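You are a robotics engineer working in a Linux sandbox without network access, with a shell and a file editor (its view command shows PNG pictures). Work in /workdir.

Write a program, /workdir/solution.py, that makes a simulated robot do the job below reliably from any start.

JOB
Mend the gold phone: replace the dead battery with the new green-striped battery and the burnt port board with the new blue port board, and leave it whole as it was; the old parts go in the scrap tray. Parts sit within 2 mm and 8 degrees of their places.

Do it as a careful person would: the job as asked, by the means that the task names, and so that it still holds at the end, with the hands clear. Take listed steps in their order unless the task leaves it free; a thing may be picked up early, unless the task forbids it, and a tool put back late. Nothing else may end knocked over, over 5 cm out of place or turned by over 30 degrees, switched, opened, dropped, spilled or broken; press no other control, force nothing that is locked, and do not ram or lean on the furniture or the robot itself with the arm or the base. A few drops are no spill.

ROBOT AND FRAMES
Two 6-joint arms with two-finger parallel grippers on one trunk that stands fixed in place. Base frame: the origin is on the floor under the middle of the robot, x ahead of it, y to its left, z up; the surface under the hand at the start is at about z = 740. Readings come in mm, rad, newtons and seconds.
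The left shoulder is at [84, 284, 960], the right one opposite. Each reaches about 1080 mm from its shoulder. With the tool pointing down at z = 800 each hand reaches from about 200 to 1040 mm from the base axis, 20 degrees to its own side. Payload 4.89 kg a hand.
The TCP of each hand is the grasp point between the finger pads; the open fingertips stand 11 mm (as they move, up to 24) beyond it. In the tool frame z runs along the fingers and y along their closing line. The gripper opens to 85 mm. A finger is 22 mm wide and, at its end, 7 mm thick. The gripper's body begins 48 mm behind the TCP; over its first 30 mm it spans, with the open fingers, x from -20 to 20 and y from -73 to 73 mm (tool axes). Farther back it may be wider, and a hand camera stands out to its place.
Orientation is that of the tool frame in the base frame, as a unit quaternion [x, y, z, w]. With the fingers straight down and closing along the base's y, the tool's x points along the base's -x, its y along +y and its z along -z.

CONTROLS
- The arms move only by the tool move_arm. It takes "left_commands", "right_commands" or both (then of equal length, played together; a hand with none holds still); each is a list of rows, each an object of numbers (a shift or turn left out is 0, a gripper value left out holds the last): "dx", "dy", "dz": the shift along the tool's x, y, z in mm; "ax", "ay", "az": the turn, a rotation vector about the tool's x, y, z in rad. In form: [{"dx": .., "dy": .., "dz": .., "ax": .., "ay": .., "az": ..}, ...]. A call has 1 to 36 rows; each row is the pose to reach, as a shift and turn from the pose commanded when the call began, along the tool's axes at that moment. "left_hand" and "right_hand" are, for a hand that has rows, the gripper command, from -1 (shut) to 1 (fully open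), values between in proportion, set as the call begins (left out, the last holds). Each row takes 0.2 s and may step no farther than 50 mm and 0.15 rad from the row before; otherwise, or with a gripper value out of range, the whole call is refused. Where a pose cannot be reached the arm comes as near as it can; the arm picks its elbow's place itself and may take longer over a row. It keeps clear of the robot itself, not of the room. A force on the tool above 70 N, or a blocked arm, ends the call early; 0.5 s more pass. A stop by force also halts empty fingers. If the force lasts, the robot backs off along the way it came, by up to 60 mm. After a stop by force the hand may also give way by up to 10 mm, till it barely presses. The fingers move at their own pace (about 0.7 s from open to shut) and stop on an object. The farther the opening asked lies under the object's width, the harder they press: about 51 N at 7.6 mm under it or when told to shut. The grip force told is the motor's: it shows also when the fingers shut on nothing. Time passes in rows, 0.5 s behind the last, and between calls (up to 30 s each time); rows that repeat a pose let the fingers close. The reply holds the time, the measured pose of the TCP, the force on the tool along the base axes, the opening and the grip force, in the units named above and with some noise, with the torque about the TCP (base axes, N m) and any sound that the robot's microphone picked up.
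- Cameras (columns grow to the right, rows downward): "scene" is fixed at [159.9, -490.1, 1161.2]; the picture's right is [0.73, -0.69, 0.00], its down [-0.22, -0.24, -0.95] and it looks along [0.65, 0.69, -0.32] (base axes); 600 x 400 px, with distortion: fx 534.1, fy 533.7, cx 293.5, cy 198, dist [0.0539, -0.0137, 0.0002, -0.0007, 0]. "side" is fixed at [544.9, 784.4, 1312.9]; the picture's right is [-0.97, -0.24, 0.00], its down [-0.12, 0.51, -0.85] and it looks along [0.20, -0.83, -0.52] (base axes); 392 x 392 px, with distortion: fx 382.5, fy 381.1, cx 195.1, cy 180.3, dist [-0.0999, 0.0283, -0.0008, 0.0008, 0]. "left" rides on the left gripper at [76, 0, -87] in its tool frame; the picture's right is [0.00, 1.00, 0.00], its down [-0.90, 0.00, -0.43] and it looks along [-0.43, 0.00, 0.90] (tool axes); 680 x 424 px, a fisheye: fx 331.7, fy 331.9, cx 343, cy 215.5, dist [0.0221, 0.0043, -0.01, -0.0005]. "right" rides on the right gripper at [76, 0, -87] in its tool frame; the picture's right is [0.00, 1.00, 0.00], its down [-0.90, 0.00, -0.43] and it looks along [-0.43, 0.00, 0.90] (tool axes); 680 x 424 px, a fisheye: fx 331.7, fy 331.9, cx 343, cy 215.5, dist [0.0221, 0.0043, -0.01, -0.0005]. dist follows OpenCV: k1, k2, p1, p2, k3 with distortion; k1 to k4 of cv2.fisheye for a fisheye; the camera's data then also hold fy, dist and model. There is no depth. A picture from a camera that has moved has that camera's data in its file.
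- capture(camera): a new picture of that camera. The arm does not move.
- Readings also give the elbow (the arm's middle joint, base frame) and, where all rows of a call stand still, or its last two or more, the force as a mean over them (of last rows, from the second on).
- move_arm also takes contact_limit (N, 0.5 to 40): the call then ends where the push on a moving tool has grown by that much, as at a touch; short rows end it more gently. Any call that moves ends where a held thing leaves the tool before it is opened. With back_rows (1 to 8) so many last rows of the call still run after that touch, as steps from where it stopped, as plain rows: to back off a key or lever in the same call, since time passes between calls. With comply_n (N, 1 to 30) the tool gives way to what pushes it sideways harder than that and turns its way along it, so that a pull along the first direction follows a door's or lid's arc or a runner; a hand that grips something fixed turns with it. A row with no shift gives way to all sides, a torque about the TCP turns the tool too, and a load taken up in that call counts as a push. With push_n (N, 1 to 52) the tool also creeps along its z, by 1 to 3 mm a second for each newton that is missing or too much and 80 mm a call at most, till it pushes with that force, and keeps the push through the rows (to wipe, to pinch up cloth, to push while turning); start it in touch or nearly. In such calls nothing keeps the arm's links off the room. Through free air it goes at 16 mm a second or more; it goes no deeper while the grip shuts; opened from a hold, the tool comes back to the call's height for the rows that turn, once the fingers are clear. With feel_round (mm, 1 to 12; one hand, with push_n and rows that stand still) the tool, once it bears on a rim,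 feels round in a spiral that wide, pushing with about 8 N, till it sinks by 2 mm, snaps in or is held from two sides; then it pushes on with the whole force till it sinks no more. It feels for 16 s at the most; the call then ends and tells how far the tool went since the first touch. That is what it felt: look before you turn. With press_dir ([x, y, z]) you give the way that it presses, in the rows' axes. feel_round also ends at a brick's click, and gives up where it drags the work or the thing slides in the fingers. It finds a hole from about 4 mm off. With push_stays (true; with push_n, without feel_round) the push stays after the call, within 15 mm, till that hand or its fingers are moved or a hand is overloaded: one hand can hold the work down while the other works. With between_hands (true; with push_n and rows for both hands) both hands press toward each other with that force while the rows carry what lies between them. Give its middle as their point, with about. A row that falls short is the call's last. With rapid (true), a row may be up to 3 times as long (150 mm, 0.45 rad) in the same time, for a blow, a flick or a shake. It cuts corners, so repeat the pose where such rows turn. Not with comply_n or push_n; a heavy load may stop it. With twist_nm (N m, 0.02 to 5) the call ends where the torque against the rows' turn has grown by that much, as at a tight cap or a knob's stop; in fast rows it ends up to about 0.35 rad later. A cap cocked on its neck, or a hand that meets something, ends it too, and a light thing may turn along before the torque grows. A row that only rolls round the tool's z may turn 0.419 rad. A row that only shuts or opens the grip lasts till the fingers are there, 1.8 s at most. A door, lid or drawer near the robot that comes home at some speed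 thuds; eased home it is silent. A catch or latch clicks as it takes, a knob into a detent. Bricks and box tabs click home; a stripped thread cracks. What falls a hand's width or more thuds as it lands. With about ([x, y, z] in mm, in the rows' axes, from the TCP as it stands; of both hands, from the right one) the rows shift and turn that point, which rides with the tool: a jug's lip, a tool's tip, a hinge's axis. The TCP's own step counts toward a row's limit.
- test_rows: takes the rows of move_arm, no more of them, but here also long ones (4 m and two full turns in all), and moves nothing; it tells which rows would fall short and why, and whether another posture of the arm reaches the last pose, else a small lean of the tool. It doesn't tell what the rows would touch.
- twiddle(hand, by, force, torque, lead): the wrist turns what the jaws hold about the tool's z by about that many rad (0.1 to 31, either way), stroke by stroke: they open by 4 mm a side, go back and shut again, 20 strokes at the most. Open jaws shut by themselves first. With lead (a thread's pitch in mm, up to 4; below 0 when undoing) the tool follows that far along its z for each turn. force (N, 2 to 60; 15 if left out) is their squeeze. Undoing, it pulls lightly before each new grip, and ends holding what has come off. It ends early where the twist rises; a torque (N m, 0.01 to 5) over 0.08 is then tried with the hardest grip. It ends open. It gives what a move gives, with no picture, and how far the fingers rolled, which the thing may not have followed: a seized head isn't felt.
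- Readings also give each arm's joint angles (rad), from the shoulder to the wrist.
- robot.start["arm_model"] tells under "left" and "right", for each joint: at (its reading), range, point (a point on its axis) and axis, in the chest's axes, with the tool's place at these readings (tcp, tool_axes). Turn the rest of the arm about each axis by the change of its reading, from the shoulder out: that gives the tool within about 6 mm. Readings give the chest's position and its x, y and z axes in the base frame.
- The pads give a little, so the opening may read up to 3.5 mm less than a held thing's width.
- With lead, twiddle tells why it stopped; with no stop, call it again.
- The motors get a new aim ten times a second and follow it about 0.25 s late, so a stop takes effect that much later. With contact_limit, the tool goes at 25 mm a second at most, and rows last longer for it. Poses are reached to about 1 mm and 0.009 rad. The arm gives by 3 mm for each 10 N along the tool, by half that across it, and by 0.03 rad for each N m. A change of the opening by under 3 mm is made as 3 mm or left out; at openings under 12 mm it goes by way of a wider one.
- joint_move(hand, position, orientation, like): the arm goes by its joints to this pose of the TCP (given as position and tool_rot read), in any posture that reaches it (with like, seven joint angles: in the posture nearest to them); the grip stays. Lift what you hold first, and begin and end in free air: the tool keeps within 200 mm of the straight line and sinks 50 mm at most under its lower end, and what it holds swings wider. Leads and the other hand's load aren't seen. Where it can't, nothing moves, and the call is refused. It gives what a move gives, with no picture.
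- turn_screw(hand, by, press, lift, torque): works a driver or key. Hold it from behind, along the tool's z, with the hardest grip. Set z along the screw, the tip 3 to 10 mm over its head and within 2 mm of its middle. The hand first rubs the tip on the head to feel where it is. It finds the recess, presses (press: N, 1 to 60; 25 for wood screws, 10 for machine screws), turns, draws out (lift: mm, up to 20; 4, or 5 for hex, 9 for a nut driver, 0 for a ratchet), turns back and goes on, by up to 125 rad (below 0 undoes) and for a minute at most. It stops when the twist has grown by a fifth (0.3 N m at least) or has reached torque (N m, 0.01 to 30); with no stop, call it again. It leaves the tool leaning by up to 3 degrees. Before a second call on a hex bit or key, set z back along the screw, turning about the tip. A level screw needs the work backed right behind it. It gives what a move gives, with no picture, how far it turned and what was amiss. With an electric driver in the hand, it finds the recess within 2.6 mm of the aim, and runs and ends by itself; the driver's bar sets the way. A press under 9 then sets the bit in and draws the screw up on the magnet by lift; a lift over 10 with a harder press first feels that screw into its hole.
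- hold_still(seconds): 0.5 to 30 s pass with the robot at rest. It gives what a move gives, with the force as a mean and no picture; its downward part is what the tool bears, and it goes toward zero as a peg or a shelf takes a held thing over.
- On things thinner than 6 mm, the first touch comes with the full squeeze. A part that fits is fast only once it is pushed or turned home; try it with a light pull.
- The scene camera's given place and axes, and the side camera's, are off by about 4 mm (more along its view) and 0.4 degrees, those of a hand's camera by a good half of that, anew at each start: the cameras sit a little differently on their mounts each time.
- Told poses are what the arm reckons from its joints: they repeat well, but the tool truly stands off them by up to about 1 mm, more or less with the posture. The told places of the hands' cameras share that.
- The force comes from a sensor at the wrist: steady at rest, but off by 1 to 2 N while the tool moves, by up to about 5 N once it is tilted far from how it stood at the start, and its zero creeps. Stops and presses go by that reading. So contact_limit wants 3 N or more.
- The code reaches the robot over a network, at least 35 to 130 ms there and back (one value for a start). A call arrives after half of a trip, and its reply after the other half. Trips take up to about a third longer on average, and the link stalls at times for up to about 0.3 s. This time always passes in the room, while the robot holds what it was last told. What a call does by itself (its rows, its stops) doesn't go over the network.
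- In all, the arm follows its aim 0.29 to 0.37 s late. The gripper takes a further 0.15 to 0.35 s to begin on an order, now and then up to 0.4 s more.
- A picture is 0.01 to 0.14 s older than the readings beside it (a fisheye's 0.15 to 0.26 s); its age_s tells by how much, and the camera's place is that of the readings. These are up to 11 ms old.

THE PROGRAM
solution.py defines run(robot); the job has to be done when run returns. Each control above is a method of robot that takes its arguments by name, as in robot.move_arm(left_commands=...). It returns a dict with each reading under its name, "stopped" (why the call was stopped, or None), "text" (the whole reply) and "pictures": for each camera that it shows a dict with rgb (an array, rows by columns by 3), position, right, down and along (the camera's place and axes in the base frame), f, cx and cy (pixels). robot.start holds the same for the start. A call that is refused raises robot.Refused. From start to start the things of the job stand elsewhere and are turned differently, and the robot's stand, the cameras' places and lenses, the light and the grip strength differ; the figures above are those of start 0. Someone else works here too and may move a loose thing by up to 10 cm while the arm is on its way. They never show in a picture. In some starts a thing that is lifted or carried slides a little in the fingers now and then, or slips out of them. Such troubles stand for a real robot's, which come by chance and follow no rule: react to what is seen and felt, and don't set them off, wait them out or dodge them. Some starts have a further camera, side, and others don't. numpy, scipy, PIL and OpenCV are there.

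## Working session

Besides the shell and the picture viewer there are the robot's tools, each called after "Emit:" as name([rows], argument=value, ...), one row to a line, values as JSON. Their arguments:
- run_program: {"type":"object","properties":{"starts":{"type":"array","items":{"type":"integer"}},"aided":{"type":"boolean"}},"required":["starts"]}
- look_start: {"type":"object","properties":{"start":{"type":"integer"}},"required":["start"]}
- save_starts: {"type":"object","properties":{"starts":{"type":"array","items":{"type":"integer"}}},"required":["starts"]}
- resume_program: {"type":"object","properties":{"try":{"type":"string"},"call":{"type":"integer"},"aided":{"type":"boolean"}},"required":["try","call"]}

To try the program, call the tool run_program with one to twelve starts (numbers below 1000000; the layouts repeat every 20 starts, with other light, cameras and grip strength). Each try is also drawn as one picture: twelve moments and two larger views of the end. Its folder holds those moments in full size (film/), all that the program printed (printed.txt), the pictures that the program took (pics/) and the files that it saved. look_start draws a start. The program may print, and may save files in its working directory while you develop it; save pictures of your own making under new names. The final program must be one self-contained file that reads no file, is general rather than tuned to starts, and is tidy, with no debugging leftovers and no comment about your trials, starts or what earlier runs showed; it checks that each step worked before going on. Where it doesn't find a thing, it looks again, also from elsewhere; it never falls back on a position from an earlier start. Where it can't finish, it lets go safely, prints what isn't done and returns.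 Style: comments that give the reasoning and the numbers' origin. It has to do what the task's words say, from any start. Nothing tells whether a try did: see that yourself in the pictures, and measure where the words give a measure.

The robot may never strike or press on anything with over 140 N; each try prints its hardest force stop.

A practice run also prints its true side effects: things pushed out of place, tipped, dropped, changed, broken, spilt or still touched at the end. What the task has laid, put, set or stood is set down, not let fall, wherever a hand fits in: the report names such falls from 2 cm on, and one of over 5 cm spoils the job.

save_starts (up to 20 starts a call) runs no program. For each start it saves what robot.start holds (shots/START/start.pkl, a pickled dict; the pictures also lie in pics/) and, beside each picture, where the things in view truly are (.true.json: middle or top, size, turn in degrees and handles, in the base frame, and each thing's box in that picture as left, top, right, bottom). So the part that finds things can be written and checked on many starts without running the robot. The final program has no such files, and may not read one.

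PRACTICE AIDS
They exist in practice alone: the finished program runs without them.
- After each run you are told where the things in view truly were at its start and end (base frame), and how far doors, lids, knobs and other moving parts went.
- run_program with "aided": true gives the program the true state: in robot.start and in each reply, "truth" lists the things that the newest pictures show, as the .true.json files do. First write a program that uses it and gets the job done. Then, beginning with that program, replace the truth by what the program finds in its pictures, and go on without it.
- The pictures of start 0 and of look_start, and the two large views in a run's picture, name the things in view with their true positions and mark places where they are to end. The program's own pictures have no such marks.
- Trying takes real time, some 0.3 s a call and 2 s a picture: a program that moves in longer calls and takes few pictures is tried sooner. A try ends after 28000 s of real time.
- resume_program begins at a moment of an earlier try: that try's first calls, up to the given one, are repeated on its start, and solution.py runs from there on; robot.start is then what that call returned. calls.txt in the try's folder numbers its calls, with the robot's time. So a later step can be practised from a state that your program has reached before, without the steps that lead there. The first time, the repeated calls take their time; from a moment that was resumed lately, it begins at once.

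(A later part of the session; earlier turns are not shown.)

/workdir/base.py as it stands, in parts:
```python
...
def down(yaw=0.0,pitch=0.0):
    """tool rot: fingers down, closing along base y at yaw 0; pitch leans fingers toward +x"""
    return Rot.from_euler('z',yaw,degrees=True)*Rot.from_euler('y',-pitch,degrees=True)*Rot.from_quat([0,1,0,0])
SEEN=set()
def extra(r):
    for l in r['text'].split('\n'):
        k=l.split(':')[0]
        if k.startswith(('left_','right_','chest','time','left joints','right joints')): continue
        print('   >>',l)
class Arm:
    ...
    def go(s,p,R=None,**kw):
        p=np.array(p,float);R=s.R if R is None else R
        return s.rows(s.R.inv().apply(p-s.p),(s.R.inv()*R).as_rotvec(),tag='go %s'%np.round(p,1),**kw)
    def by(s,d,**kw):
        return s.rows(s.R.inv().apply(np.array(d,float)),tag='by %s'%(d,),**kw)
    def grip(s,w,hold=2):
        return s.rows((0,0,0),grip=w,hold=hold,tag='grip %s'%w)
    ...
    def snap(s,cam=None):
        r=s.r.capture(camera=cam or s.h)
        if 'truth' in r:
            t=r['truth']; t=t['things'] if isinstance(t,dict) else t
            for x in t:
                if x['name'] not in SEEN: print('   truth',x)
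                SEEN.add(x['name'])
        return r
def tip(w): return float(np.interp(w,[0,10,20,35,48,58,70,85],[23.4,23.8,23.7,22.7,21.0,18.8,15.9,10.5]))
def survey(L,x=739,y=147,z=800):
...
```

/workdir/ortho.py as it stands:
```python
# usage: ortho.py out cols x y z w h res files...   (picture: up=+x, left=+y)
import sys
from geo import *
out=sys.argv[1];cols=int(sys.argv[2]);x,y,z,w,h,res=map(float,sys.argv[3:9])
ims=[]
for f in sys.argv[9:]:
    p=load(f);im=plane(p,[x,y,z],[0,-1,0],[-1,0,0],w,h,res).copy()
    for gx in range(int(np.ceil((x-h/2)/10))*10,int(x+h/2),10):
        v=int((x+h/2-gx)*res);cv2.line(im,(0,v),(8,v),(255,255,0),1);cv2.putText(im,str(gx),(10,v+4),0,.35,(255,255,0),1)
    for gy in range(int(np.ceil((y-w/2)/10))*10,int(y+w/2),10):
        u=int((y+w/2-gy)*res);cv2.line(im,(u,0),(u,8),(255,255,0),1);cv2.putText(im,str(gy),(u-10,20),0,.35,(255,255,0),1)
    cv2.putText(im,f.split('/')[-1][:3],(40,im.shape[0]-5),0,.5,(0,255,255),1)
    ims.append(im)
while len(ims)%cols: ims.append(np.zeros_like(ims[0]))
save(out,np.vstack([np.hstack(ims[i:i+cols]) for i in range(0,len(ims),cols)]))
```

View /workdir/tmp/m.png

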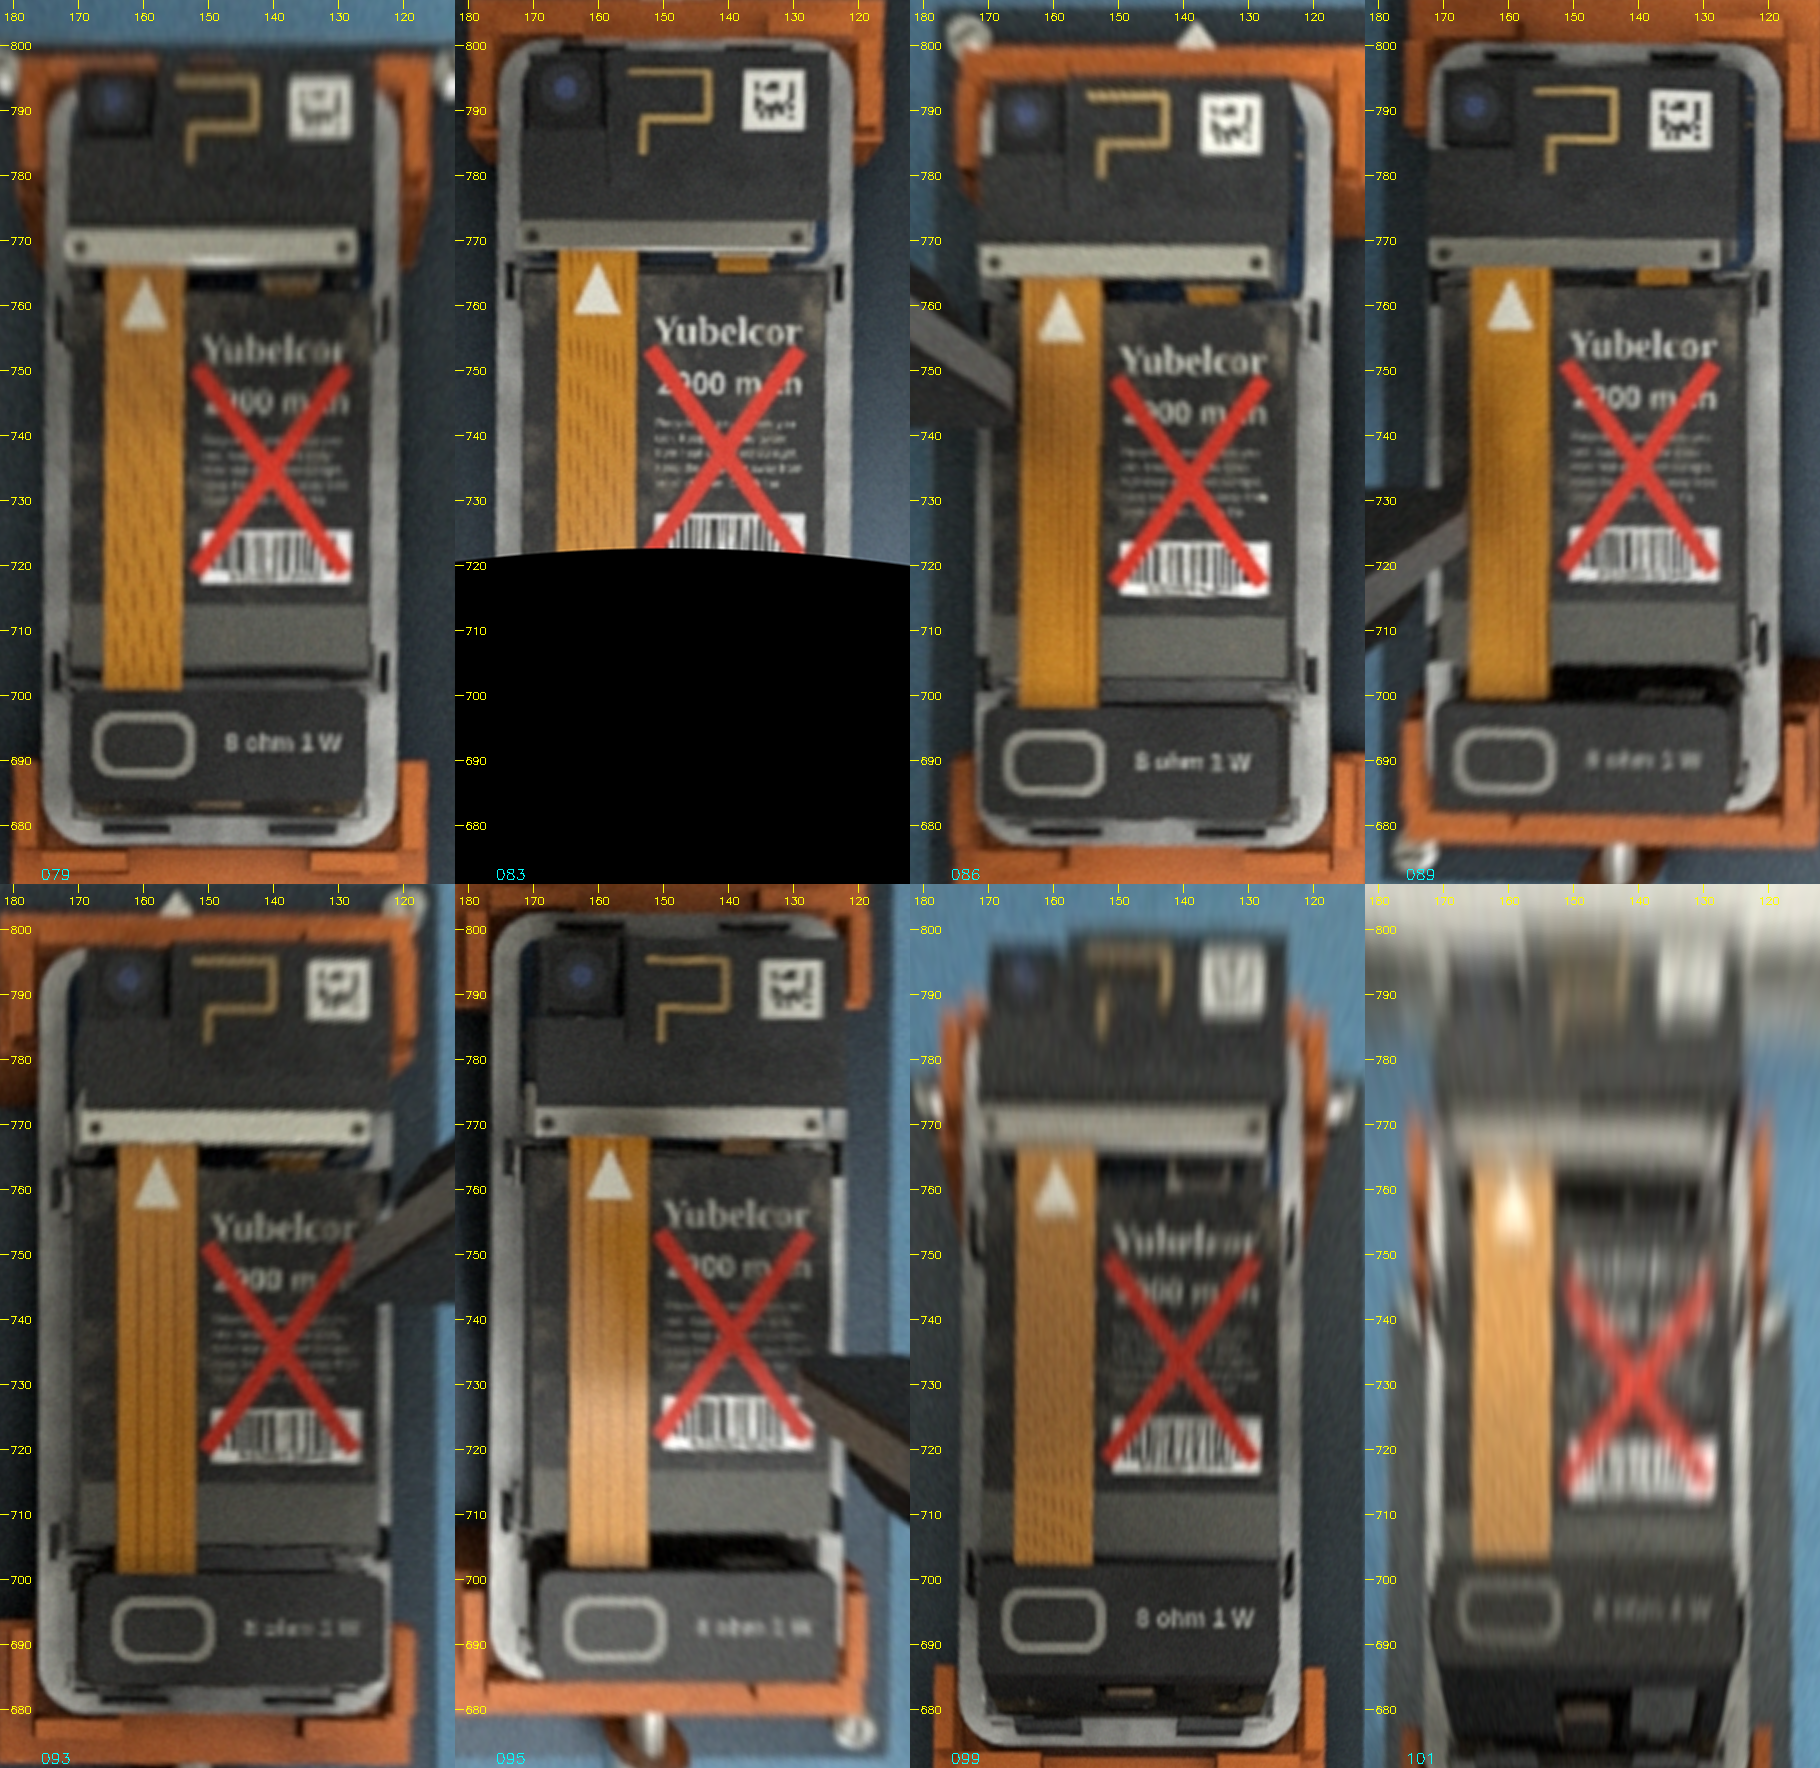

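View /workdir/tmp/m2.png

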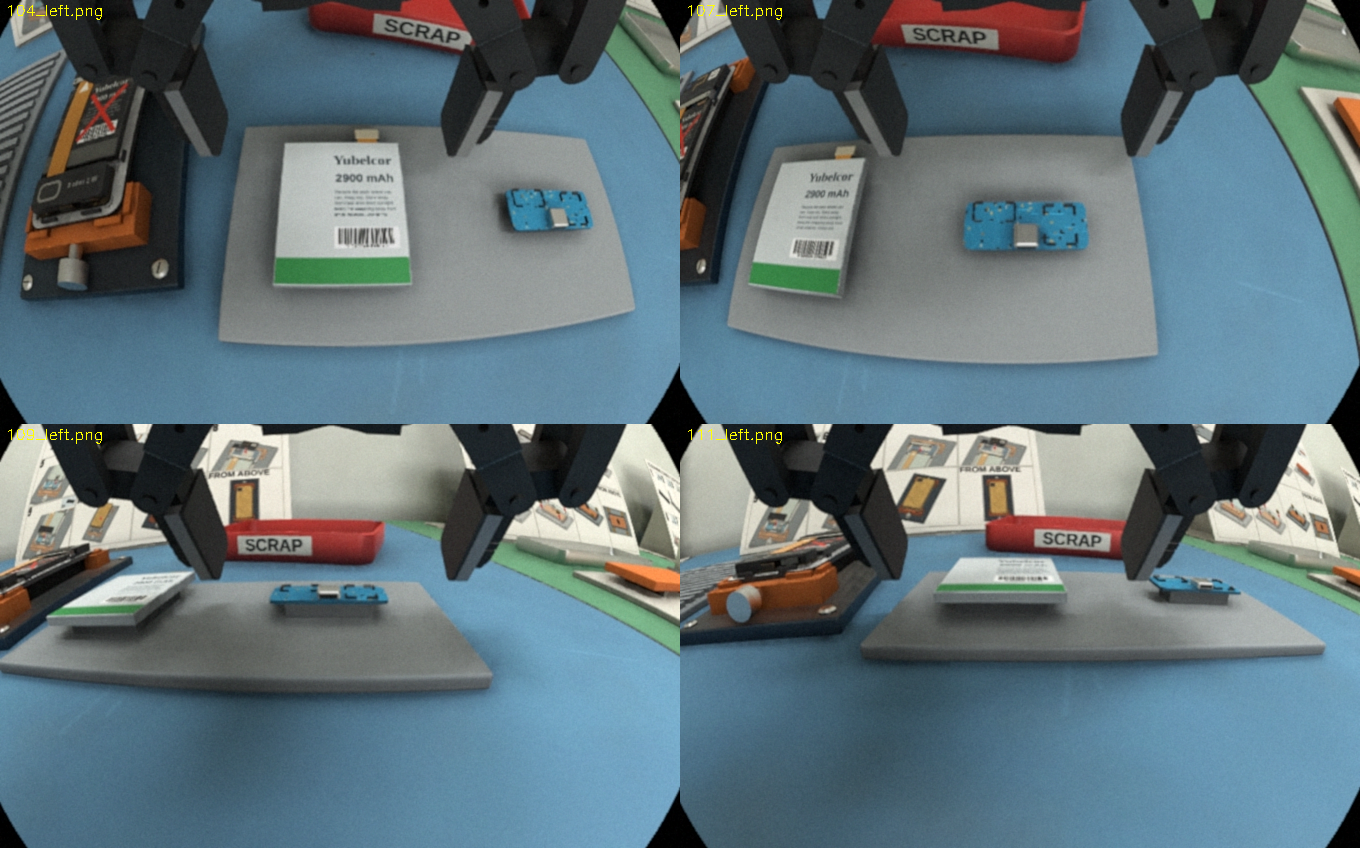

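```bash
cd /workdir; cat >> base.py <<'E'
def low(L,x=739,y=147):
    L.go([x,y,830],down(0,0),grip=85)
    L.go([x,y,830],down(-90,30))
    for dx in (-40,40):
        L.go([x+dx,y+15,792],down(-90,55),hold=1);L.snap()
    L.go([x,y,830],down(-90,30))
    L.go([x,y,830],down(0,0))
def pull(L,x,y,tipz,w,yaw=0,op=8,sq=8,n=14):
    L.go([x,y,810],down(yaw,0),grip=w+op,hold=2)
    L.go([x,y,tipz+tip(w)+4],down(yaw,0),hold=1)
    L.go([x,y,tipz+tip(w)],down(yaw,0),hold=1)
    L.go([x,y,tipz+tip(w)],down(yaw,0),hold=1);L.snap()
    L.grip(max(0,w-sq),hold=4);L.snap()
    z0=L.p[2]
    for i in range(n):
        r=L.by([0,0,1.5])
        if L.p[2]>z0+3: break
    L.by([0,0,30]);L.snap()
def park(L,x,y,zexp,w,yaw=0,op=8):
    L.go([x,y,820],down(yaw,0))
    L.go([x,y,zexp+5],down(yaw,0))
    L.by([0,0,-10],step=1,contact_limit=3)
    L.grip(w+op,hold=3)
    L.by([0,0,15]);L.by([20,0,0],grip=85,hold=3);L.snap()
E
cat > main.py <<'E'
def run(robot):
    L=Arm(robot,'left')
    low(L)
    pull(L,784,147,766,48)
    park(L,820,330,751+tip(48),48)
    pull(L,690,147,766,46)
    park(L,680,330,751+tip(46),46)
    survey(L)
    low(L)
E
cat base.py main.py > solution.py
```

```text
(no output)
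```

Emit:
resume_program(try="006_start0", call=91, aided=true)

```text
start 0: the program ran to its end; ended at 222 s after 72 calls; force stops 0; side effects: none; picture: runs/007_start0/film.png
truly, at the start (base frame, mm): green-striped battery middle [670.0, 27.0, 755.0], turned -100.0 degrees; blue port board middle [650.0, -64.0, 755.0], turned -100.0 degrees; phone mid frame middle [739.0, 147.0, 765.0], turned -90.0 degrees; gold back shell middle [739.0, 147.0, 767.0], turned -90.0 degrees; scrap top [825.0, -62.0, 744.0], turned -112.0 degrees; rubber press pad middle [677.0, -382.0, 757.0], turned -90.0 degrees; ribbed rest middle [759.0, 347.0, 745.0], turned -90.0 degrees; new display middle [572.0, -382.0, 753.0], turned 180.0 degrees; display rest middle [622.0, -382.0, 746.0], turned -90.0 degrees; spares rest middle [658.0, -19.0, 746.0], turned -100.0 degrees; yellow sim card middle [681.0, 575.0, 753.0], turned -90.0 degrees; coin motor middle [754.0, 567.0, 755.0], turned -90.0 degrees; scrap tray middle [825.0, -62.0, 752.0], turned -112.0 degrees; white torch module middle [754.0, 619.0, 755.0], turned -90.0 degrees; steel board shield middle [831.0, 575.0, 755.0], turned -90.0 degrees; ringer speaker middle [681.0, 647.0, 755.0], turned -90.0 degrees
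truly, at the end (base frame, mm): green-striped battery middle [670.0, 27.0, 755.0], turned -100.0 degrees; blue port board middle [650.0, -64.0, 755.0], turned -100.0 degrees; steel buzzer motor middle [690.0, 134.0, 766.0], turned -90.0 degrees; phone mid frame middle [739.0, 147.0, 765.0], turned -90.0 degrees; orange ribbon bridge middle [733.0, 159.0, 767.0], turned -90.0 degrees; steel retainer middle [770.0, 148.0, 767.0], turned -90.0 degrees; black board guard middle [819.0, 330.0, 753.0], turned -90.0 degrees; loudspeaker unit middle [680.0, 330.0, 753.0], turned -90.0 degrees; gold back shell middle [759.0, 420.0, 754.0], turned -90.0 degrees; dead battery middle [737.0, 147.0, 765.0], turned -90.0 degrees; burnt port board middle [690.0, 147.0, 766.0], turned -90.0 degrees; scrap top [825.0, -62.0, 744.0], turned -112.0 degrees; spares rest middle [658.0, -19.0, 746.0], turned -100.0 degrees; ribbed rest middle [759.0, 347.0, 745.0], turned -90.0 degrees; scrap tray middle [825.0, -62.0, 752.0], turned -112.0 degrees; leaflet middle [1032.0, 147.0, 873.0], turned -90.0 degrees
, -10] -> [679.5, 329.7, 772.7] F [0.1, -0.2, 0.5] T [0.02, -0.01, 0.02] w 46.0 49.9 stop True t 180.0
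   >> stopped in row 8 (left hand): the force on the tool changed by as much as was asked; the commanded pose now lies on the row's line, as far along as the tool got
l grip 54 -> [679.5, 329.7, 772.7] F [0.0, -0.4, 0.2] T [0.05, -0.01, 0.01] w 54.8 0.0 stop False t 181.9
l by [0, 0, 15] -> [679.5, 329.7, 787.9] F [-0.2, -0.6, -0.6] T [0.08, -0.04, -0.01] w 54.8 0.0 stop False t 182.9
l by [20, 0, 0] -> [699.9, 330.3, 787.8] F [-0.4, -0.3, -0.2] T [0.04, -0.05, 0.0] w 84.8 0.0 stop False t 184.4
l go [739. 147. 820.] -> [739.0, 147.7, 819.5] F [0.0, -0.2, -0.4] T [0.02, -0.01, 0.0] w 84.8 0.1 stop False t 187.2
l go [729. 147. 790.] -> [729.6, 146.2, 790.8] F [0.0, -0.4, -0.1] T [0.06, 0.01, 0.02] w 84.8 0.0 stop False t 189.2
l go [774. 147. 790.] -> [773.2, 146.8, 789.6] F [-0.2, -0.6, -0.6] T [0.08, -0.04, 0.01] w 84.8 0.0 stop False t 190.7
l go [819. 147. 790.] -> [818.7, 147.4, 789.6] F [-0.3, -0.4, -0.5] T [0.04, -0.04, 0.0] w 84.8 0.1 stop False t 192.1
l go [694. 167. 790.] -> [695.1, 166.9, 789.8] F [0.2, -0.4, -0.4] T [0.06, 0.03, 0.02] w 84.8 0.2 stop False t 195.8
l go [779. 167. 790.] -> [778.7, 166.8, 790.2] F [-0.3, -0.2, -0.3] T [0.02, -0.05, 0.01] w 84.8 0.0 stop False t 197.4
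l go [739. 147. 820.] -> [739.5, 147.2, 820.2] F [0.0, -0.2, -0.3] T [0.03, 0.01, 0.0] w 84.8 0.0 stop False t 200.9
l go [694. 127. 790.] -> [693.0, 127.0, 789.6] F [0.1, -0.5, -0.4] T [0.06, 0.01, 0.0] w 84.8 0.0 stop False t 204.5
l go [779. 127. 790.] -> [779.6, 127.3, 790.0] F [-0.6, -0.5, -0.5] T [0.06, -0.09, 0.0] w 84.8 0.0 stop False t 206.2
l go [739. 147. 820.] -> [738.6, 147.1, 820.1] F [0.1, -0.4, -0.6] T [0.05, 0.02, -0.01] w 84.8 0.1 stop False t 209.6
l go [739. 147. 830.] -> [738.8, 147.0, 829.7] F [-0.4, -0.3, -1.1] T [0.03, -0.05, -0.01] w 84.8 0.0 stop False t 210.6
l go [739. 147. 830.] -> [739.4, 146.8, 830.2] F [1.2, -0.4, 2.5] T [0.24, 0.12, -0.07] w 84.8 0.0 stop False t 213.9
l go [699. 162. 792.] -> [698.5, 161.8, 792.0] F [1.2, -0.6, 4.9] T [0.62, 0.05, -0.11] w 84.8 0.1 stop False t 215.7
l go [779. 162. 792.] -> [779.6, 162.2, 791.5] F [0.8, -1.0, 4.5] T [0.58, 0.01, -0.08] w 84.8 0.1 stop False t 217.3
l go [739. 147. 830.] -> [738.6, 147.8, 830.4] F [0.8, 0.1, 2.1] T [0.14, 0.07, -0.06] w 84.8 0.1 stop False t 219.0
l go [739. 147. 830.] -> [738.7, 146.5, 829.9] F [-0.2, -0.3, -0.4] T [0.04, -0.03, 0.0] w 84.8 0.0 stop False t 222.3
```

```bash
cd /workdir; sed -n 7,50p runs/007_start0/printed.txt | cut -c1-130; P=runs/007_start0/pics; ls $P/*left.png | xargs -n1 basename | tr '\n' ' '; cat > crop.py <<'E'
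# usage: crop.py out cols x0 y0 x1 y1 scale files...  (coordinates in the picture turned upright)
import sys, cv2, numpy as np
out=sys.argv[1];cols=int(sys.argv[2]);x0,y0,x1,y1=map(int,sys.argv[3:7]);s=float(sys.argv[7])
ims=[]
for f in sys.argv[8:]:
    i=cv2.imread(f)
    if 'left' in f.split('/')[-1] or 'right' in f.split('/')[-1]: i=i[::-1,::-1]
    i=cv2.resize(i[y0:y1,x0:x1],None,fx=s,fy=s,interpolation=cv2.INTER_CUBIC)
    i=(255*(i/255.)**.75).astype(np.uint8)
    cv2.putText(i,'/'.join(f.split('/')[-3::2])[:-4],(5,15),0,.45,(0,255,255),1);ims.append(i)
while len(ims)%cols: ims.append(np.zeros_like(ims[0]))
cv2.imwrite(out,np.vstack([np.hstack(ims[i:i+cols]) for i in range(0,len(ims),cols)]))
E
F=($(ls $P/*_left.png)); python3 crop.py tmp/m2.png 2 190 120 490 220 3 ${F[0]} ${F[1]} ${F[-2]} ${F[-1]};  python3 ortho.py tmp/m.png 4 739 147 768 70 136 6 ${F[-9]} ${F[-7]} ${F[-6]} ${F[-3]}
```

```text
   truth {'name': 'orange ribbon bridge', 'centre': [733.0, 159.0, 767.0], 'size': [14.0, 81.0, 4.0], 'yaw': -90.0, 'tilt': 0, 'fo
   truth {'name': 'steel retainer', 'centre': [770.0, 148.0, 767.0], 'size': [45.0, 8.0, 5.0], 'yaw': -90.0, 'tilt': 0, 'foot_top_
   truth {'name': 'black board guard', 'centre': [784.0, 147.0, 767.0], 'size': [48.0, 27.0, 6.0], 'yaw': -90.0, 'tilt': 0, 'foot_
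   truth {'name': 'loudspeaker unit', 'centre': [690.0, 147.0, 767.0], 'size': [46.0, 17.0, 6.0], 'yaw': -90.0, 'tilt': 0, 'foot_t
   truth {'name': 'gold back shell', 'centre': [759.0, 420.0, 754.0], 'size': [58.0, 126.0, 8.0], 'yaw': -90.0, 'tilt': 0, 'foot_t
   truth {'name': 'dead battery', 'centre': [737.0, 147.0, 765.0], 'size': [48.0, 68.0, 5.0], 'yaw': -90.0, 'tilt': 0, 'foot_top_z
   truth {'name': 'burnt port board', 'centre': [690.0, 147.0, 766.0], 'size': [46.0, 19.0, 5.0], 'yaw': -90.0, 'tilt': 0, 'foot_t
   truth {'name': 'scrap', 'top': [825.0, -62.0, 744.0], 'size': [144.0, 104.0], 'yaw': -112.0}
   truth {'name': 'spares rest', 'centre': [658.0, -19.0, 746.0], 'size': [190.0, 100.0, 13.0], 'yaw': -100.0, 'tilt': 0, 'foot_to
   truth {'name': 'ribbed rest', 'centre': [759.0, 347.0, 745.0], 'size': [230.0, 220.0, 10.0], 'yaw': -90.0, 'tilt': 0, 'foot_top
   truth {'name': 'scrap tray', 'centre': [825.0, -62.0, 752.0], 'size': [150.0, 110.0, 25.0], 'yaw': -112.0, 'tilt': 0, 'foot_top
   truth {'name': 'leaflet', 'centre': [1032.0, 147.0, 873.0], 'size': [420.0, 193.0, 265.0], 'yaw': -90.0, 'tilt': 0, 'foot_top_z
   truth {'name': 'new display', 'centre': [572.0, -382.0, 753.0], 'size': [68.0, 153.0, 3.0], 'yaw': 180.0, 'tilt': 180, 'foot_to
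l go [779. 162. 792.] -> [779.4, 161.9, 792.1] F [0.6, -0.7, 4.7] T [0.6, 0.01, -0.06] w 85.2 0.2 stop False t 133.4
l go [739. 147. 830.] -> [739.2, 148.1, 830.1] F [0.6, 0.0, 2.5] T [0.18, 0.05, -0.04] w 85.2 0.1 stop False t 135.1
l go [739. 147. 830.] -> [738.8, 145.6, 829.3] F [-0.3, -0.4, -0.3] T [0.05, -0.05, 0.01] w 85.2 0.0 stop False t 138.4
l go [784. 147. 810.] -> [783.5, 147.6, 810.3] F [-0.4, -0.1, -0.3] T [0.02, -0.04, 0.01] w 56.4 0.0 stop False t 140.0
l go [784. 147. 791.] -> [784.3, 147.1, 790.5] F [-0.4, -0.4, 0.2] T [0.06, -0.06, 0.02] w 56.4 0.0 stop False t 141.1
l go [784. 147. 787.] -> [784.7, 146.8, 787.6] F [-0.1, 0.0, -0.1] T [-0.02, -0.01, 0.01] w 56.4 0.0 stop False t 142.2
l go [784. 147. 787.] -> [783.4, 147.0, 787.1] F [0.1, 0.4, -0.1] T [-0.05, 0.01, 0.01] w 56.4 0.0 stop False t 143.4
l grip 40 -> [783.6, 146.9, 787.2] F [0.1, 0.6, -0.1] T [-0.06, 0.01, -0.2] w 48.0 49.5 stop False t 145.8
l by [0, 0, 1.5] -> [783.6, 146.9, 787.3] F [0.3, 0.4, -2.8] T [-0.06, -0.01, -0.23] w 48.0 49.6 stop False t 146.9
l by [0, 0, 1.5] -> [783.6, 146.9, 787.3] F [0.8, 0.2, -7.9] T [-0.07, 0.0, -0.24] w 48.0 49.9 stop False t 147.8
l by [0, 0, 1.5] -> [783.6, 146.9, 787.3] F [0.1, 0.0, -11.7] T [-0.05, -0.03, -0.23] w 48.0 50.2 stop False t 148.8
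l by [0, 0, 1.5] -> [782.4, 146.6, 791.9] F [-0.4, 0.0, 0.3] T [0.01, -0.06, 0.01] w 48.0 49.1 stop False t 150.7
   >> heard: pop
l by [0, 0, 30] -> [784.0, 147.0, 822.2] F [-0.3, -0.3, -0.3] T [0.03, -0.05, 0.01] w 48.0 49.3 stop False t 152.5
l go [820. 330. 820.] -> [820.1, 329.7, 820.7] F [-0.6, -0.4, -0.1] T [0.07, -0.09, 0.02] w 48.0 49.5 stop False t 154.4
l go [820. 330. 777.] -> [819.3, 330.3, 777.0] F [0.1, -0.1, -0.2] T [0.02, 0.01, 0.02] w 48.0 49.2 stop False t 155.5
l by [0, 0, -10] -> [819.4, 330.2, 772.4] F [-0.2, -0.2, 1.0] T [0.03, -0.03, 0.03] w 48.0 49.4 stop True t 157.7
   >> stopped in row 8 (left hand): the force on the tool changed by as much as was asked; the commanded pose now lies on the row'
l grip 56 -> [819.4, 330.2, 772.4] F [-0.1, -0.1, 0.2] T [0.02, -0.01, 0.02] w 55.9 0.0 stop False t 159.7
l by [0, 0, 15] -> [819.2, 330.2, 787.1] F [-0.5, 0.0, -0.7] T [0.01, -0.09, -0.02] w 55.9 0.0 stop False t 160.6
l by [20, 0, 0] -> [839.2, 330.6, 787.7] F [-0.2, -0.4, -0.5] T [0.04, -0.03, 0.01] w 84.8 0.1 stop False t 162.2
   truth {'name': 'steel board shield', 'centre': [831.0, 575.0, 755.0], 'size': [30.0, 16.0, 3.0], 'yaw': -90.0, 'tilt': 0, 'foot
   truth {'name': 'coin motor', 'centre': [754.0, 567.0, 755.0], 'size': [10.0, 10.0, 4.0], 'yaw': -90.0, 'tilt': 0, 'foot_top_z':
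   truth {'name': 'yellow sim card', 'centre': [681.0, 575.0, 753.0], 'size': [25.0, 15.0, 1.0], 'yaw': -90.0, 'tilt': 0, 'foot_to
l go [690. 147. 810.] -> [689.5, 147.1, 810.0] F [0.3, -0.2, -0.3] T [0.03, 0.05, 0.01] w 54.0 0.0 stop False t 164.6
l go [690.  147.  791.3] -> [689.7, 147.2, 791.4] F [-0.2, -0.6, -0.1] T [0.09, -0.02, 0.02] w 54.0 0.0 stop False t 165.8
l go [690.  147.  787.3] -> [690.3, 146.6, 787.1] F [-0.2, -0.1, 0.1] T [-0.01, -0.03, 0.01] w 54.0 0.1 stop False t 166.9
l go [690.  147.  787.3] -> [690.3, 146.7, 787.0] F [-0.2, 0.1, 0.0] T [-0.02, -0.03, 0.02] w 54.0 0.1 stop False t 168.1
l grip 38 -> [689.7, 146.7, 787.3] F [-1.5, -2.6, 0.3] T [-0.02, 0.03, 0.01] w 46.0 50.0 stop False t 170.5
l by [0, 0, 1.5] -> [689.7, 146.7, 787.3] F [-1.1, -3.0, -2.1] T [-0.01, -0.03, 0.01] w 46.0 49.6 stop False t 171.6
l by [0, 0, 1.5] -> [689.7, 146.7, 787.4] F [0.3, -3.2, -6.4] T [-0.05, -0.04, 0.01] w 46.0 50.1 stop False t 172.5
119_left.png 122_left.png 130_left.png 132_left.png 139_left.png 147_left.png 153_left.png 155_left.png 160_left.png 168_left.png 172_left.png 174_left.png 176_left.png 178_left.png 181_left.png 184_left.png 186_left.png 192_left.png 194_left.png 
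```

View /workdir/tmp/m2.png

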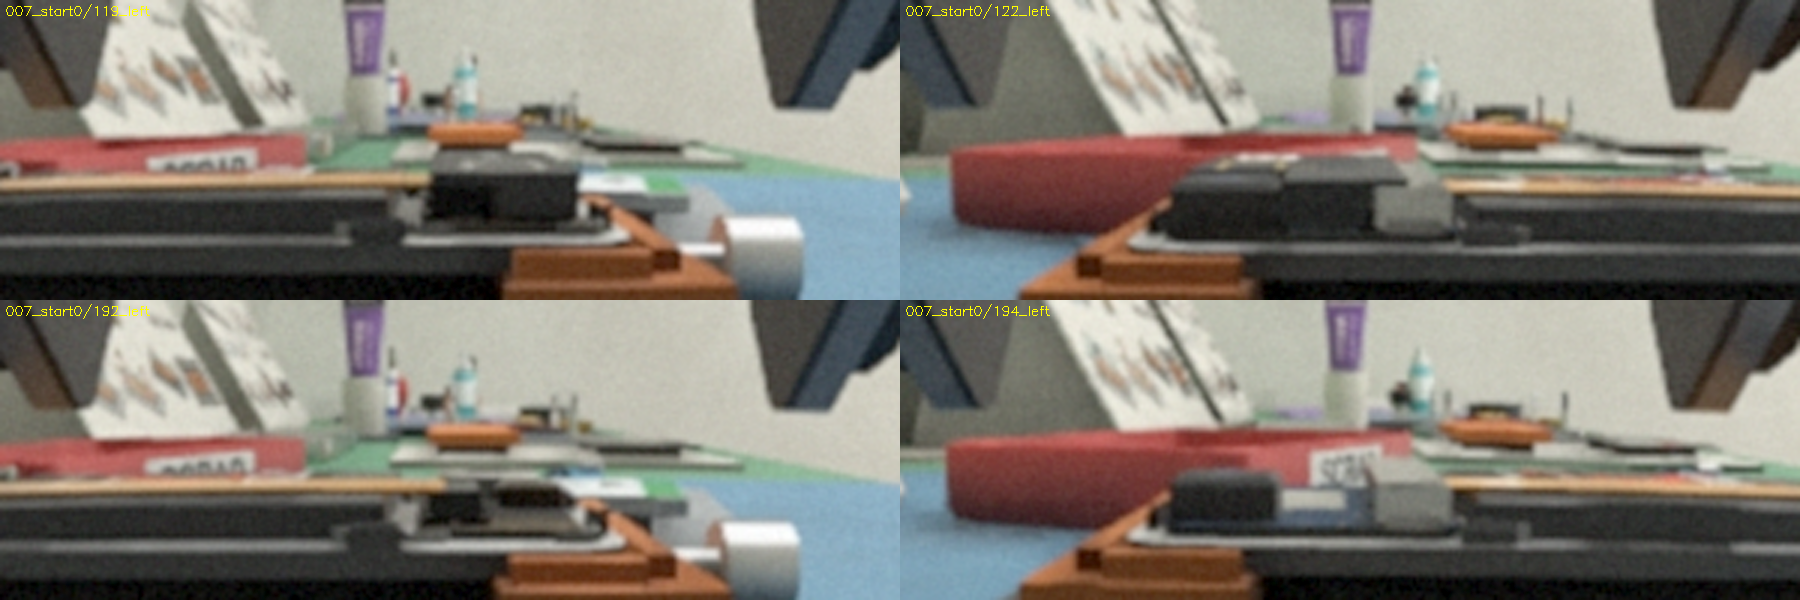

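View /workdir/tmp/m.png

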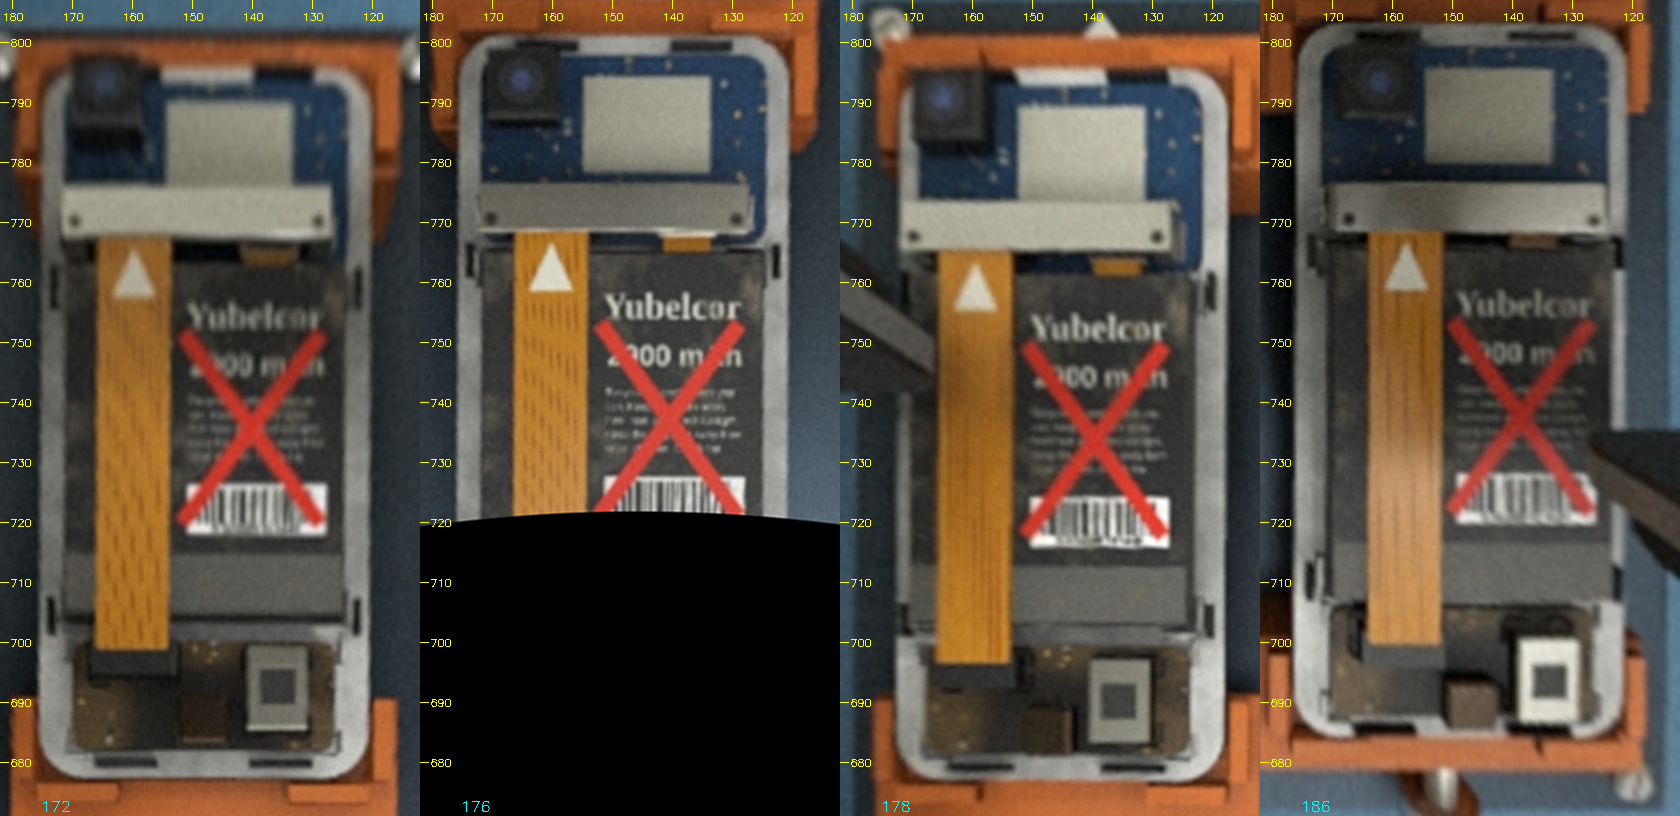

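```bash
cd /workdir; cat > main.py <<'E'
def run(robot):
    L=Arm(robot,'left')
    SEEN.update('scrap,scrap tray,leaflet,new display,spares rest,ribbed rest'.split(','))
    pull(L,770,148,766,45)
    park(L,600,300,741+tip(45),45)
    L.go([580,300,780],down(0,55),hold=1);L.snap()
    L.go([600,300,820],down(0,0))
    survey(L)
    low(L)
    L.go([700,147,800],down(0,0))
E
sed -i "s/if x\['name'\] not in SEEN: print('   truth',x)/pass/; s/print('   >>',l)/print('   >>',l[:110])/" base.py
cat base.py main.py > solution.py; tail -1 runs/007_start0/calls.txt
```

```text
163 222.3 s move_arm
```

Emit:
resume_program(try="007_start0", call=163, aided=true)

```text
start 0: the program ran to its end; ended at 290 s after 51 calls; force stops 0; side effects: none; picture: runs/008_start0/film.png
truly, at the start (base frame, mm): green-striped battery middle [670.0, 27.0, 755.0], turned -100.0 degrees; blue port board middle [650.0, -64.0, 755.0], turned -100.0 degrees; phone mid frame middle [739.0, 147.0, 765.0], turned -90.0 degrees; gold back shell middle [739.0, 147.0, 767.0], turned -90.0 degrees; scrap top [825.0, -62.0, 744.0], turned -112.0 degrees; rubber press pad middle [677.0, -382.0, 757.0], turned -90.0 degrees; ribbed rest middle [759.0, 347.0, 745.0], turned -90.0 degrees; new display middle [572.0, -382.0, 753.0], turned 180.0 degrees; display rest middle [622.0, -382.0, 746.0], turned -90.0 degrees; spares rest middle [658.0, -19.0, 746.0], turned -100.0 degrees; yellow sim card middle [681.0, 575.0, 753.0], turned -90.0 degrees; coin motor middle [754.0, 567.0, 755.0], turned -90.0 degrees; scrap tray middle [825.0, -62.0, 752.0], turned -112.0 degrees; white torch module middle [754.0, 619.0, 755.0], turned -90.0 degrees; steel board shield middle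 [831.0, 575.0, 755.0], turned -90.0 degrees; ringer speaker middle [681.0, 647.0, 755.0], turned -90.0 degrees
truly, at the end (base frame, mm): green-striped battery middle [670.0, 27.0, 755.0], turned -100.0 degrees; blue port board middle [650.0, -64.0, 755.0], turned -100.0 degrees; steel buzzer motor middle [690.0, 134.0, 766.0], turned -90.0 degrees; phone mid frame middle [739.0, 147.0, 765.0], turned -90.0 degrees; orange ribbon bridge middle [733.0, 159.0, 767.0], turned -90.0 degrees; steel retainer middle [770.0, 148.0, 768.0], turned -87.0 degrees; black board guard middle [819.0, 330.0, 753.0], turned -90.0 degrees; loudspeaker unit middle [680.0, 330.0, 753.0], turned -90.0 degrees; gold back shell middle [759.0, 420.0, 754.0], turned -90.0 degrees; dead battery middle [737.0, 147.0, 765.0], turned -90.0 degrees; burnt port board middle [690.0, 147.0, 766.0], turned -90.0 degrees; scrap top [825.0, -62.0, 744.0], turned -112.0 degrees; spares rest middle [658.0, -19.0, 746.0], turned -100.0 degrees; ribbed rest middle [759.0, 347.0, 745.0], turned -90.0 degrees; scrap tray middle [825.0, -62.0, 752.0], turned -112.0 degrees; leaflet middle [1032.0, 147.0, 873.0], turned -90.0 degrees
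.2 stop False t 244.4
l by [0, 0, 15] -> [599.5, 300.1, 777.5] F [-0.5, -0.3, -1.0] T [0.05, -0.07, -0.01] w 53.5 0.0 stop False t 245.4
l by [20, 0, 0] -> [619.5, 300.1, 777.7] F [-0.6, -0.1, -0.7] T [0.0, -0.08, 0.01] w 85.2 0.0 stop False t 246.9
l go [580. 300. 780.] -> [580.1, 300.1, 780.3] F [-1.4, -0.6, 1.2] T [0.02, 0.05, 0.1] w 85.2 0.0 stop False t 249.6
l go [600. 300. 820.] -> [600.1, 299.5, 819.5] F [0.0, -0.2, -0.5] T [0.03, -0.01, 0.0] w 85.2 0.1 stop False t 252.1
l go [739. 147. 820.] -> [739.4, 147.3, 818.8] F [-0.3, -0.3, -0.6] T [0.04, -0.04, 0.01] w 85.2 0.0 stop False t 254.2
l go [729. 147. 790.] -> [729.3, 147.5, 790.7] F [0.0, -0.1, 0.0] T [0.01, 0.02, 0.01] w 85.2 0.0 stop False t 255.3
l go [774. 147. 790.] -> [773.3, 147.2, 789.4] F [-0.3, 0.1, -0.3] T [-0.03, -0.05, 0.01] w 85.2 0.1 stop False t 256.8
l go [819. 147. 790.] -> [819.3, 147.3, 789.5] F [-0.2, -0.2, -0.4] T [0.01, -0.04, 0.0] w 85.2 0.1 stop False t 258.2
l go [694. 167. 790.] -> [694.6, 166.2, 790.5] F [0.3, 0.0, 0.1] T [0.02, 0.03, 0.01] w 85.2 0.1 stop False t 261.9
l go [779. 167. 790.] -> [778.7, 166.8, 789.2] F [-0.5, 0.0, -0.5] T [-0.01, -0.09, 0.01] w 85.2 0.1 stop False t 263.5
l go [739. 147. 820.] -> [739.1, 147.0, 820.5] F [-0.1, -0.5, -0.5] T [0.07, -0.02, 0.02] w 85.2 0.2 stop False t 267.0
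l go [694. 127. 790.] -> [693.8, 127.1, 790.1] F [0.2, -0.3, -0.1] T [0.04, 0.02, 0.02] w 85.2 0.1 stop False t 270.5
l go [779. 127. 790.] -> [779.4, 127.3, 789.7] F [-0.4, 0.0, -0.5] T [-0.01, -0.06, 0.02] w 85.2 0.0 stop False t 272.2
l go [739. 147. 820.] -> [739.2, 146.5, 819.9] F [0.2, -0.1, -0.3] T [0.01, 0.03, 0.0] w 85.2 0.0 stop False t 275.6
l go [739. 147. 830.] -> [738.3, 147.6, 830.0] F [-0.5, -0.2, -0.7] T [0.02, -0.07, 0.01] w 85.2 0.1 stop False t 276.6
l go [739. 147. 830.] -> [739.6, 146.7, 830.6] F [0.8, -0.5, 2.0] T [0.2, 0.06, -0.04] w 85.2 0.1 stop False t 279.9
l go [699. 162. 792.] -> [698.7, 161.8, 791.6] F [1.0, -0.9, 4.8] T [0.64, 0.05, -0.09] w 85.2 0.0 stop False t 281.7
l go [779. 162. 792.] -> [778.7, 161.8, 792.1] F [0.8, -0.5, 5.1] T [0.61, 0.03, -0.08] w 85.2 0.0 stop False t 283.3
l go [739. 147. 830.] -> [739.2, 147.5, 830.0] F [0.6, -0.1, 1.7] T [0.13, 0.04, -0.04] w 85.2 0.2 stop False t 285.0
l go [739. 147. 830.] -> [738.5, 147.3, 829.7] F [-0.3, -0.1, -0.8] T [0.01, -0.04, 0.01] w 85.2 0.0 stop False t 288.3
l go [700. 147. 800.] -> [700.3, 146.8, 800.3] F [0.4, -0.1, 0.3] T [0.02, 0.06, 0.02] w 85.2 0.1 stop False t 289.7
```

```bash
cd /workdir; head -26 runs/008_start0/printed.txt | cut -c1-130; P=runs/008_start0/pics; F=($(ls $P/*_left.png)); python3 crop.py tmp/m2.png 3 210 70 470 230 2.3 ${F[0]} ${F[1]} ${F[2]}
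```

```text
l go [770. 148. 810.] -> [770.3, 148.0, 809.5] F [0.1, -0.2, -0.6] T [0.03, 0.01, 0.01] w 52.8 0.1 stop False t 223.7
l go [770.  148.  791.4] -> [769.7, 147.7, 791.9] F [0.3, -0.1, 0.1] T [0.0, 0.04, 0.03] w 52.8 0.0 stop False t 224.8
l go [770.  148.  787.4] -> [769.8, 147.8, 787.6] F [-0.3, -0.4, 0.4] T [0.06, -0.05, 0.01] w 52.8 0.0 stop False t 225.9
l go [770.  148.  787.4] -> [770.4, 148.4, 787.0] F [-0.3, -0.5, -0.3] T [0.06, -0.05, 0.02] w 52.8 0.1 stop False t 227.1
l grip 37 -> [771.1, 151.7, 792.1] F [-2.5, 8.8, 9.0] T [0.0, -0.03, -0.03] w 36.0 8.5 stop False t 229.4
   >> heard: pop
l by [0, 0, 1.5] -> [771.1, 151.7, 792.3] F [-1.6, 8.0, 5.8] T [0.07, -0.06, -0.02] w 36.0 8.8 stop False t 230.4
l by [0, 0, 1.5] -> [771.1, 151.7, 792.5] F [-1.1, 7.9, 3.7] T [0.14, -0.07, 0.0] w 35.5 6.9 stop False t 231.4
l by [0, 0, 1.5] -> [770.9, 151.8, 792.9] F [-0.7, 7.9, 1.9] T [0.16, -0.07, -0.01] w 35.2 5.2 stop False t 232.3
l by [0, 0, 1.5] -> [770.3, 148.0, 793.3] F [-0.3, -0.1, -0.6] T [0.02, -0.05, 0.0] w 37.9 0.0 stop True t 233.6
   >> stopped in row 1 (left hand): the held thing left the tool; the commanded pose is now the measured one
l by [0, 0, 1.5] -> [770.2, 148.0, 794.2] F [-0.4, -0.1, -0.6] T [0.02, -0.06, 0.01] w 36.4 0.0 stop False t 235.2
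l by [0, 0, 1.5] -> [770.3, 147.9, 796.3] F [-0.1, -0.3, -0.8] T [0.03, -0.02, 0.01] w 36.8 0.2 stop False t 236.1
l by [0, 0, 30] -> [770.0, 147.9, 826.5] F [0.0, -0.5, -1.2] T [0.06, -0.01, 0.01] w 36.4 0.1 stop False t 237.0
l go [600. 300. 820.] -> [600.3, 300.5, 819.8] F [-0.1, -0.5, -0.5] T [0.07, -0.03, 0.0] w 36.4 0.1 stop False t 239.1
l go [600.  300.  767.4] -> [600.1, 300.1, 767.0] F [-0.1, -0.3, 0.3] T [0.03, -0.01, 0.02] w 36.4 0.0 stop False t 240.2
l by [0, 0, -10] -> [599.8, 300.2, 762.6] F [-0.4, 0.0, 0.8] T [0.0, -0.04, 0.02] w 36.8 0.1 stop True t 242.3
   >> stopped in row 7 (left hand): the force on the tool changed by as much as was asked; the commanded pose now li
l grip 53 -> [599.8, 300.1, 762.6] F [-0.2, -0.2, 0.0] T [0.03, -0.04, 0.02] w 53.5 0.2 stop False t 244.4
l by [0, 0, 15] -> [599.5, 300.1, 777.5] F [-0.5, -0.3, -1.0] T [0.05, -0.07, -0.01] w 53.5 0.0 stop False t 245.4
l by [20, 0, 0] -> [619.5, 300.1, 777.7] F [-0.6, -0.1, -0.7] T [0.0, -0.08, 0.01] w 85.2 0.0 stop False t 246.9
l go [580. 300. 780.] -> [580.1, 300.1, 780.3] F [-1.4, -0.6, 1.2] T [0.02, 0.05, 0.1] w 85.2 0.0 stop False t 249.6
l go [600. 300. 820.] -> [600.1, 299.5, 819.5] F [0.0, -0.2, -0.5] T [0.03, -0.01, 0.0] w 85.2 0.1 stop False t 252.1
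l go [739. 147. 820.] -> [739.4, 147.3, 818.8] F [-0.3, -0.3, -0.6] T [0.04, -0.04, 0.01] w 85.2 0.0 stop False t 254.2
l go [729. 147. 790.] -> [729.3, 147.5, 790.7] F [0.0, -0.1, 0.0] T [0.01, 0.02, 0.01] w 85.2 0.0 stop False t 255.3
l go [774. 147. 790.] -> [773.3, 147.2, 789.4] F [-0.3, 0.1, -0.3] T [-0.03, -0.05, 0.01] w 85.2 0.1 stop False t 256.8
```

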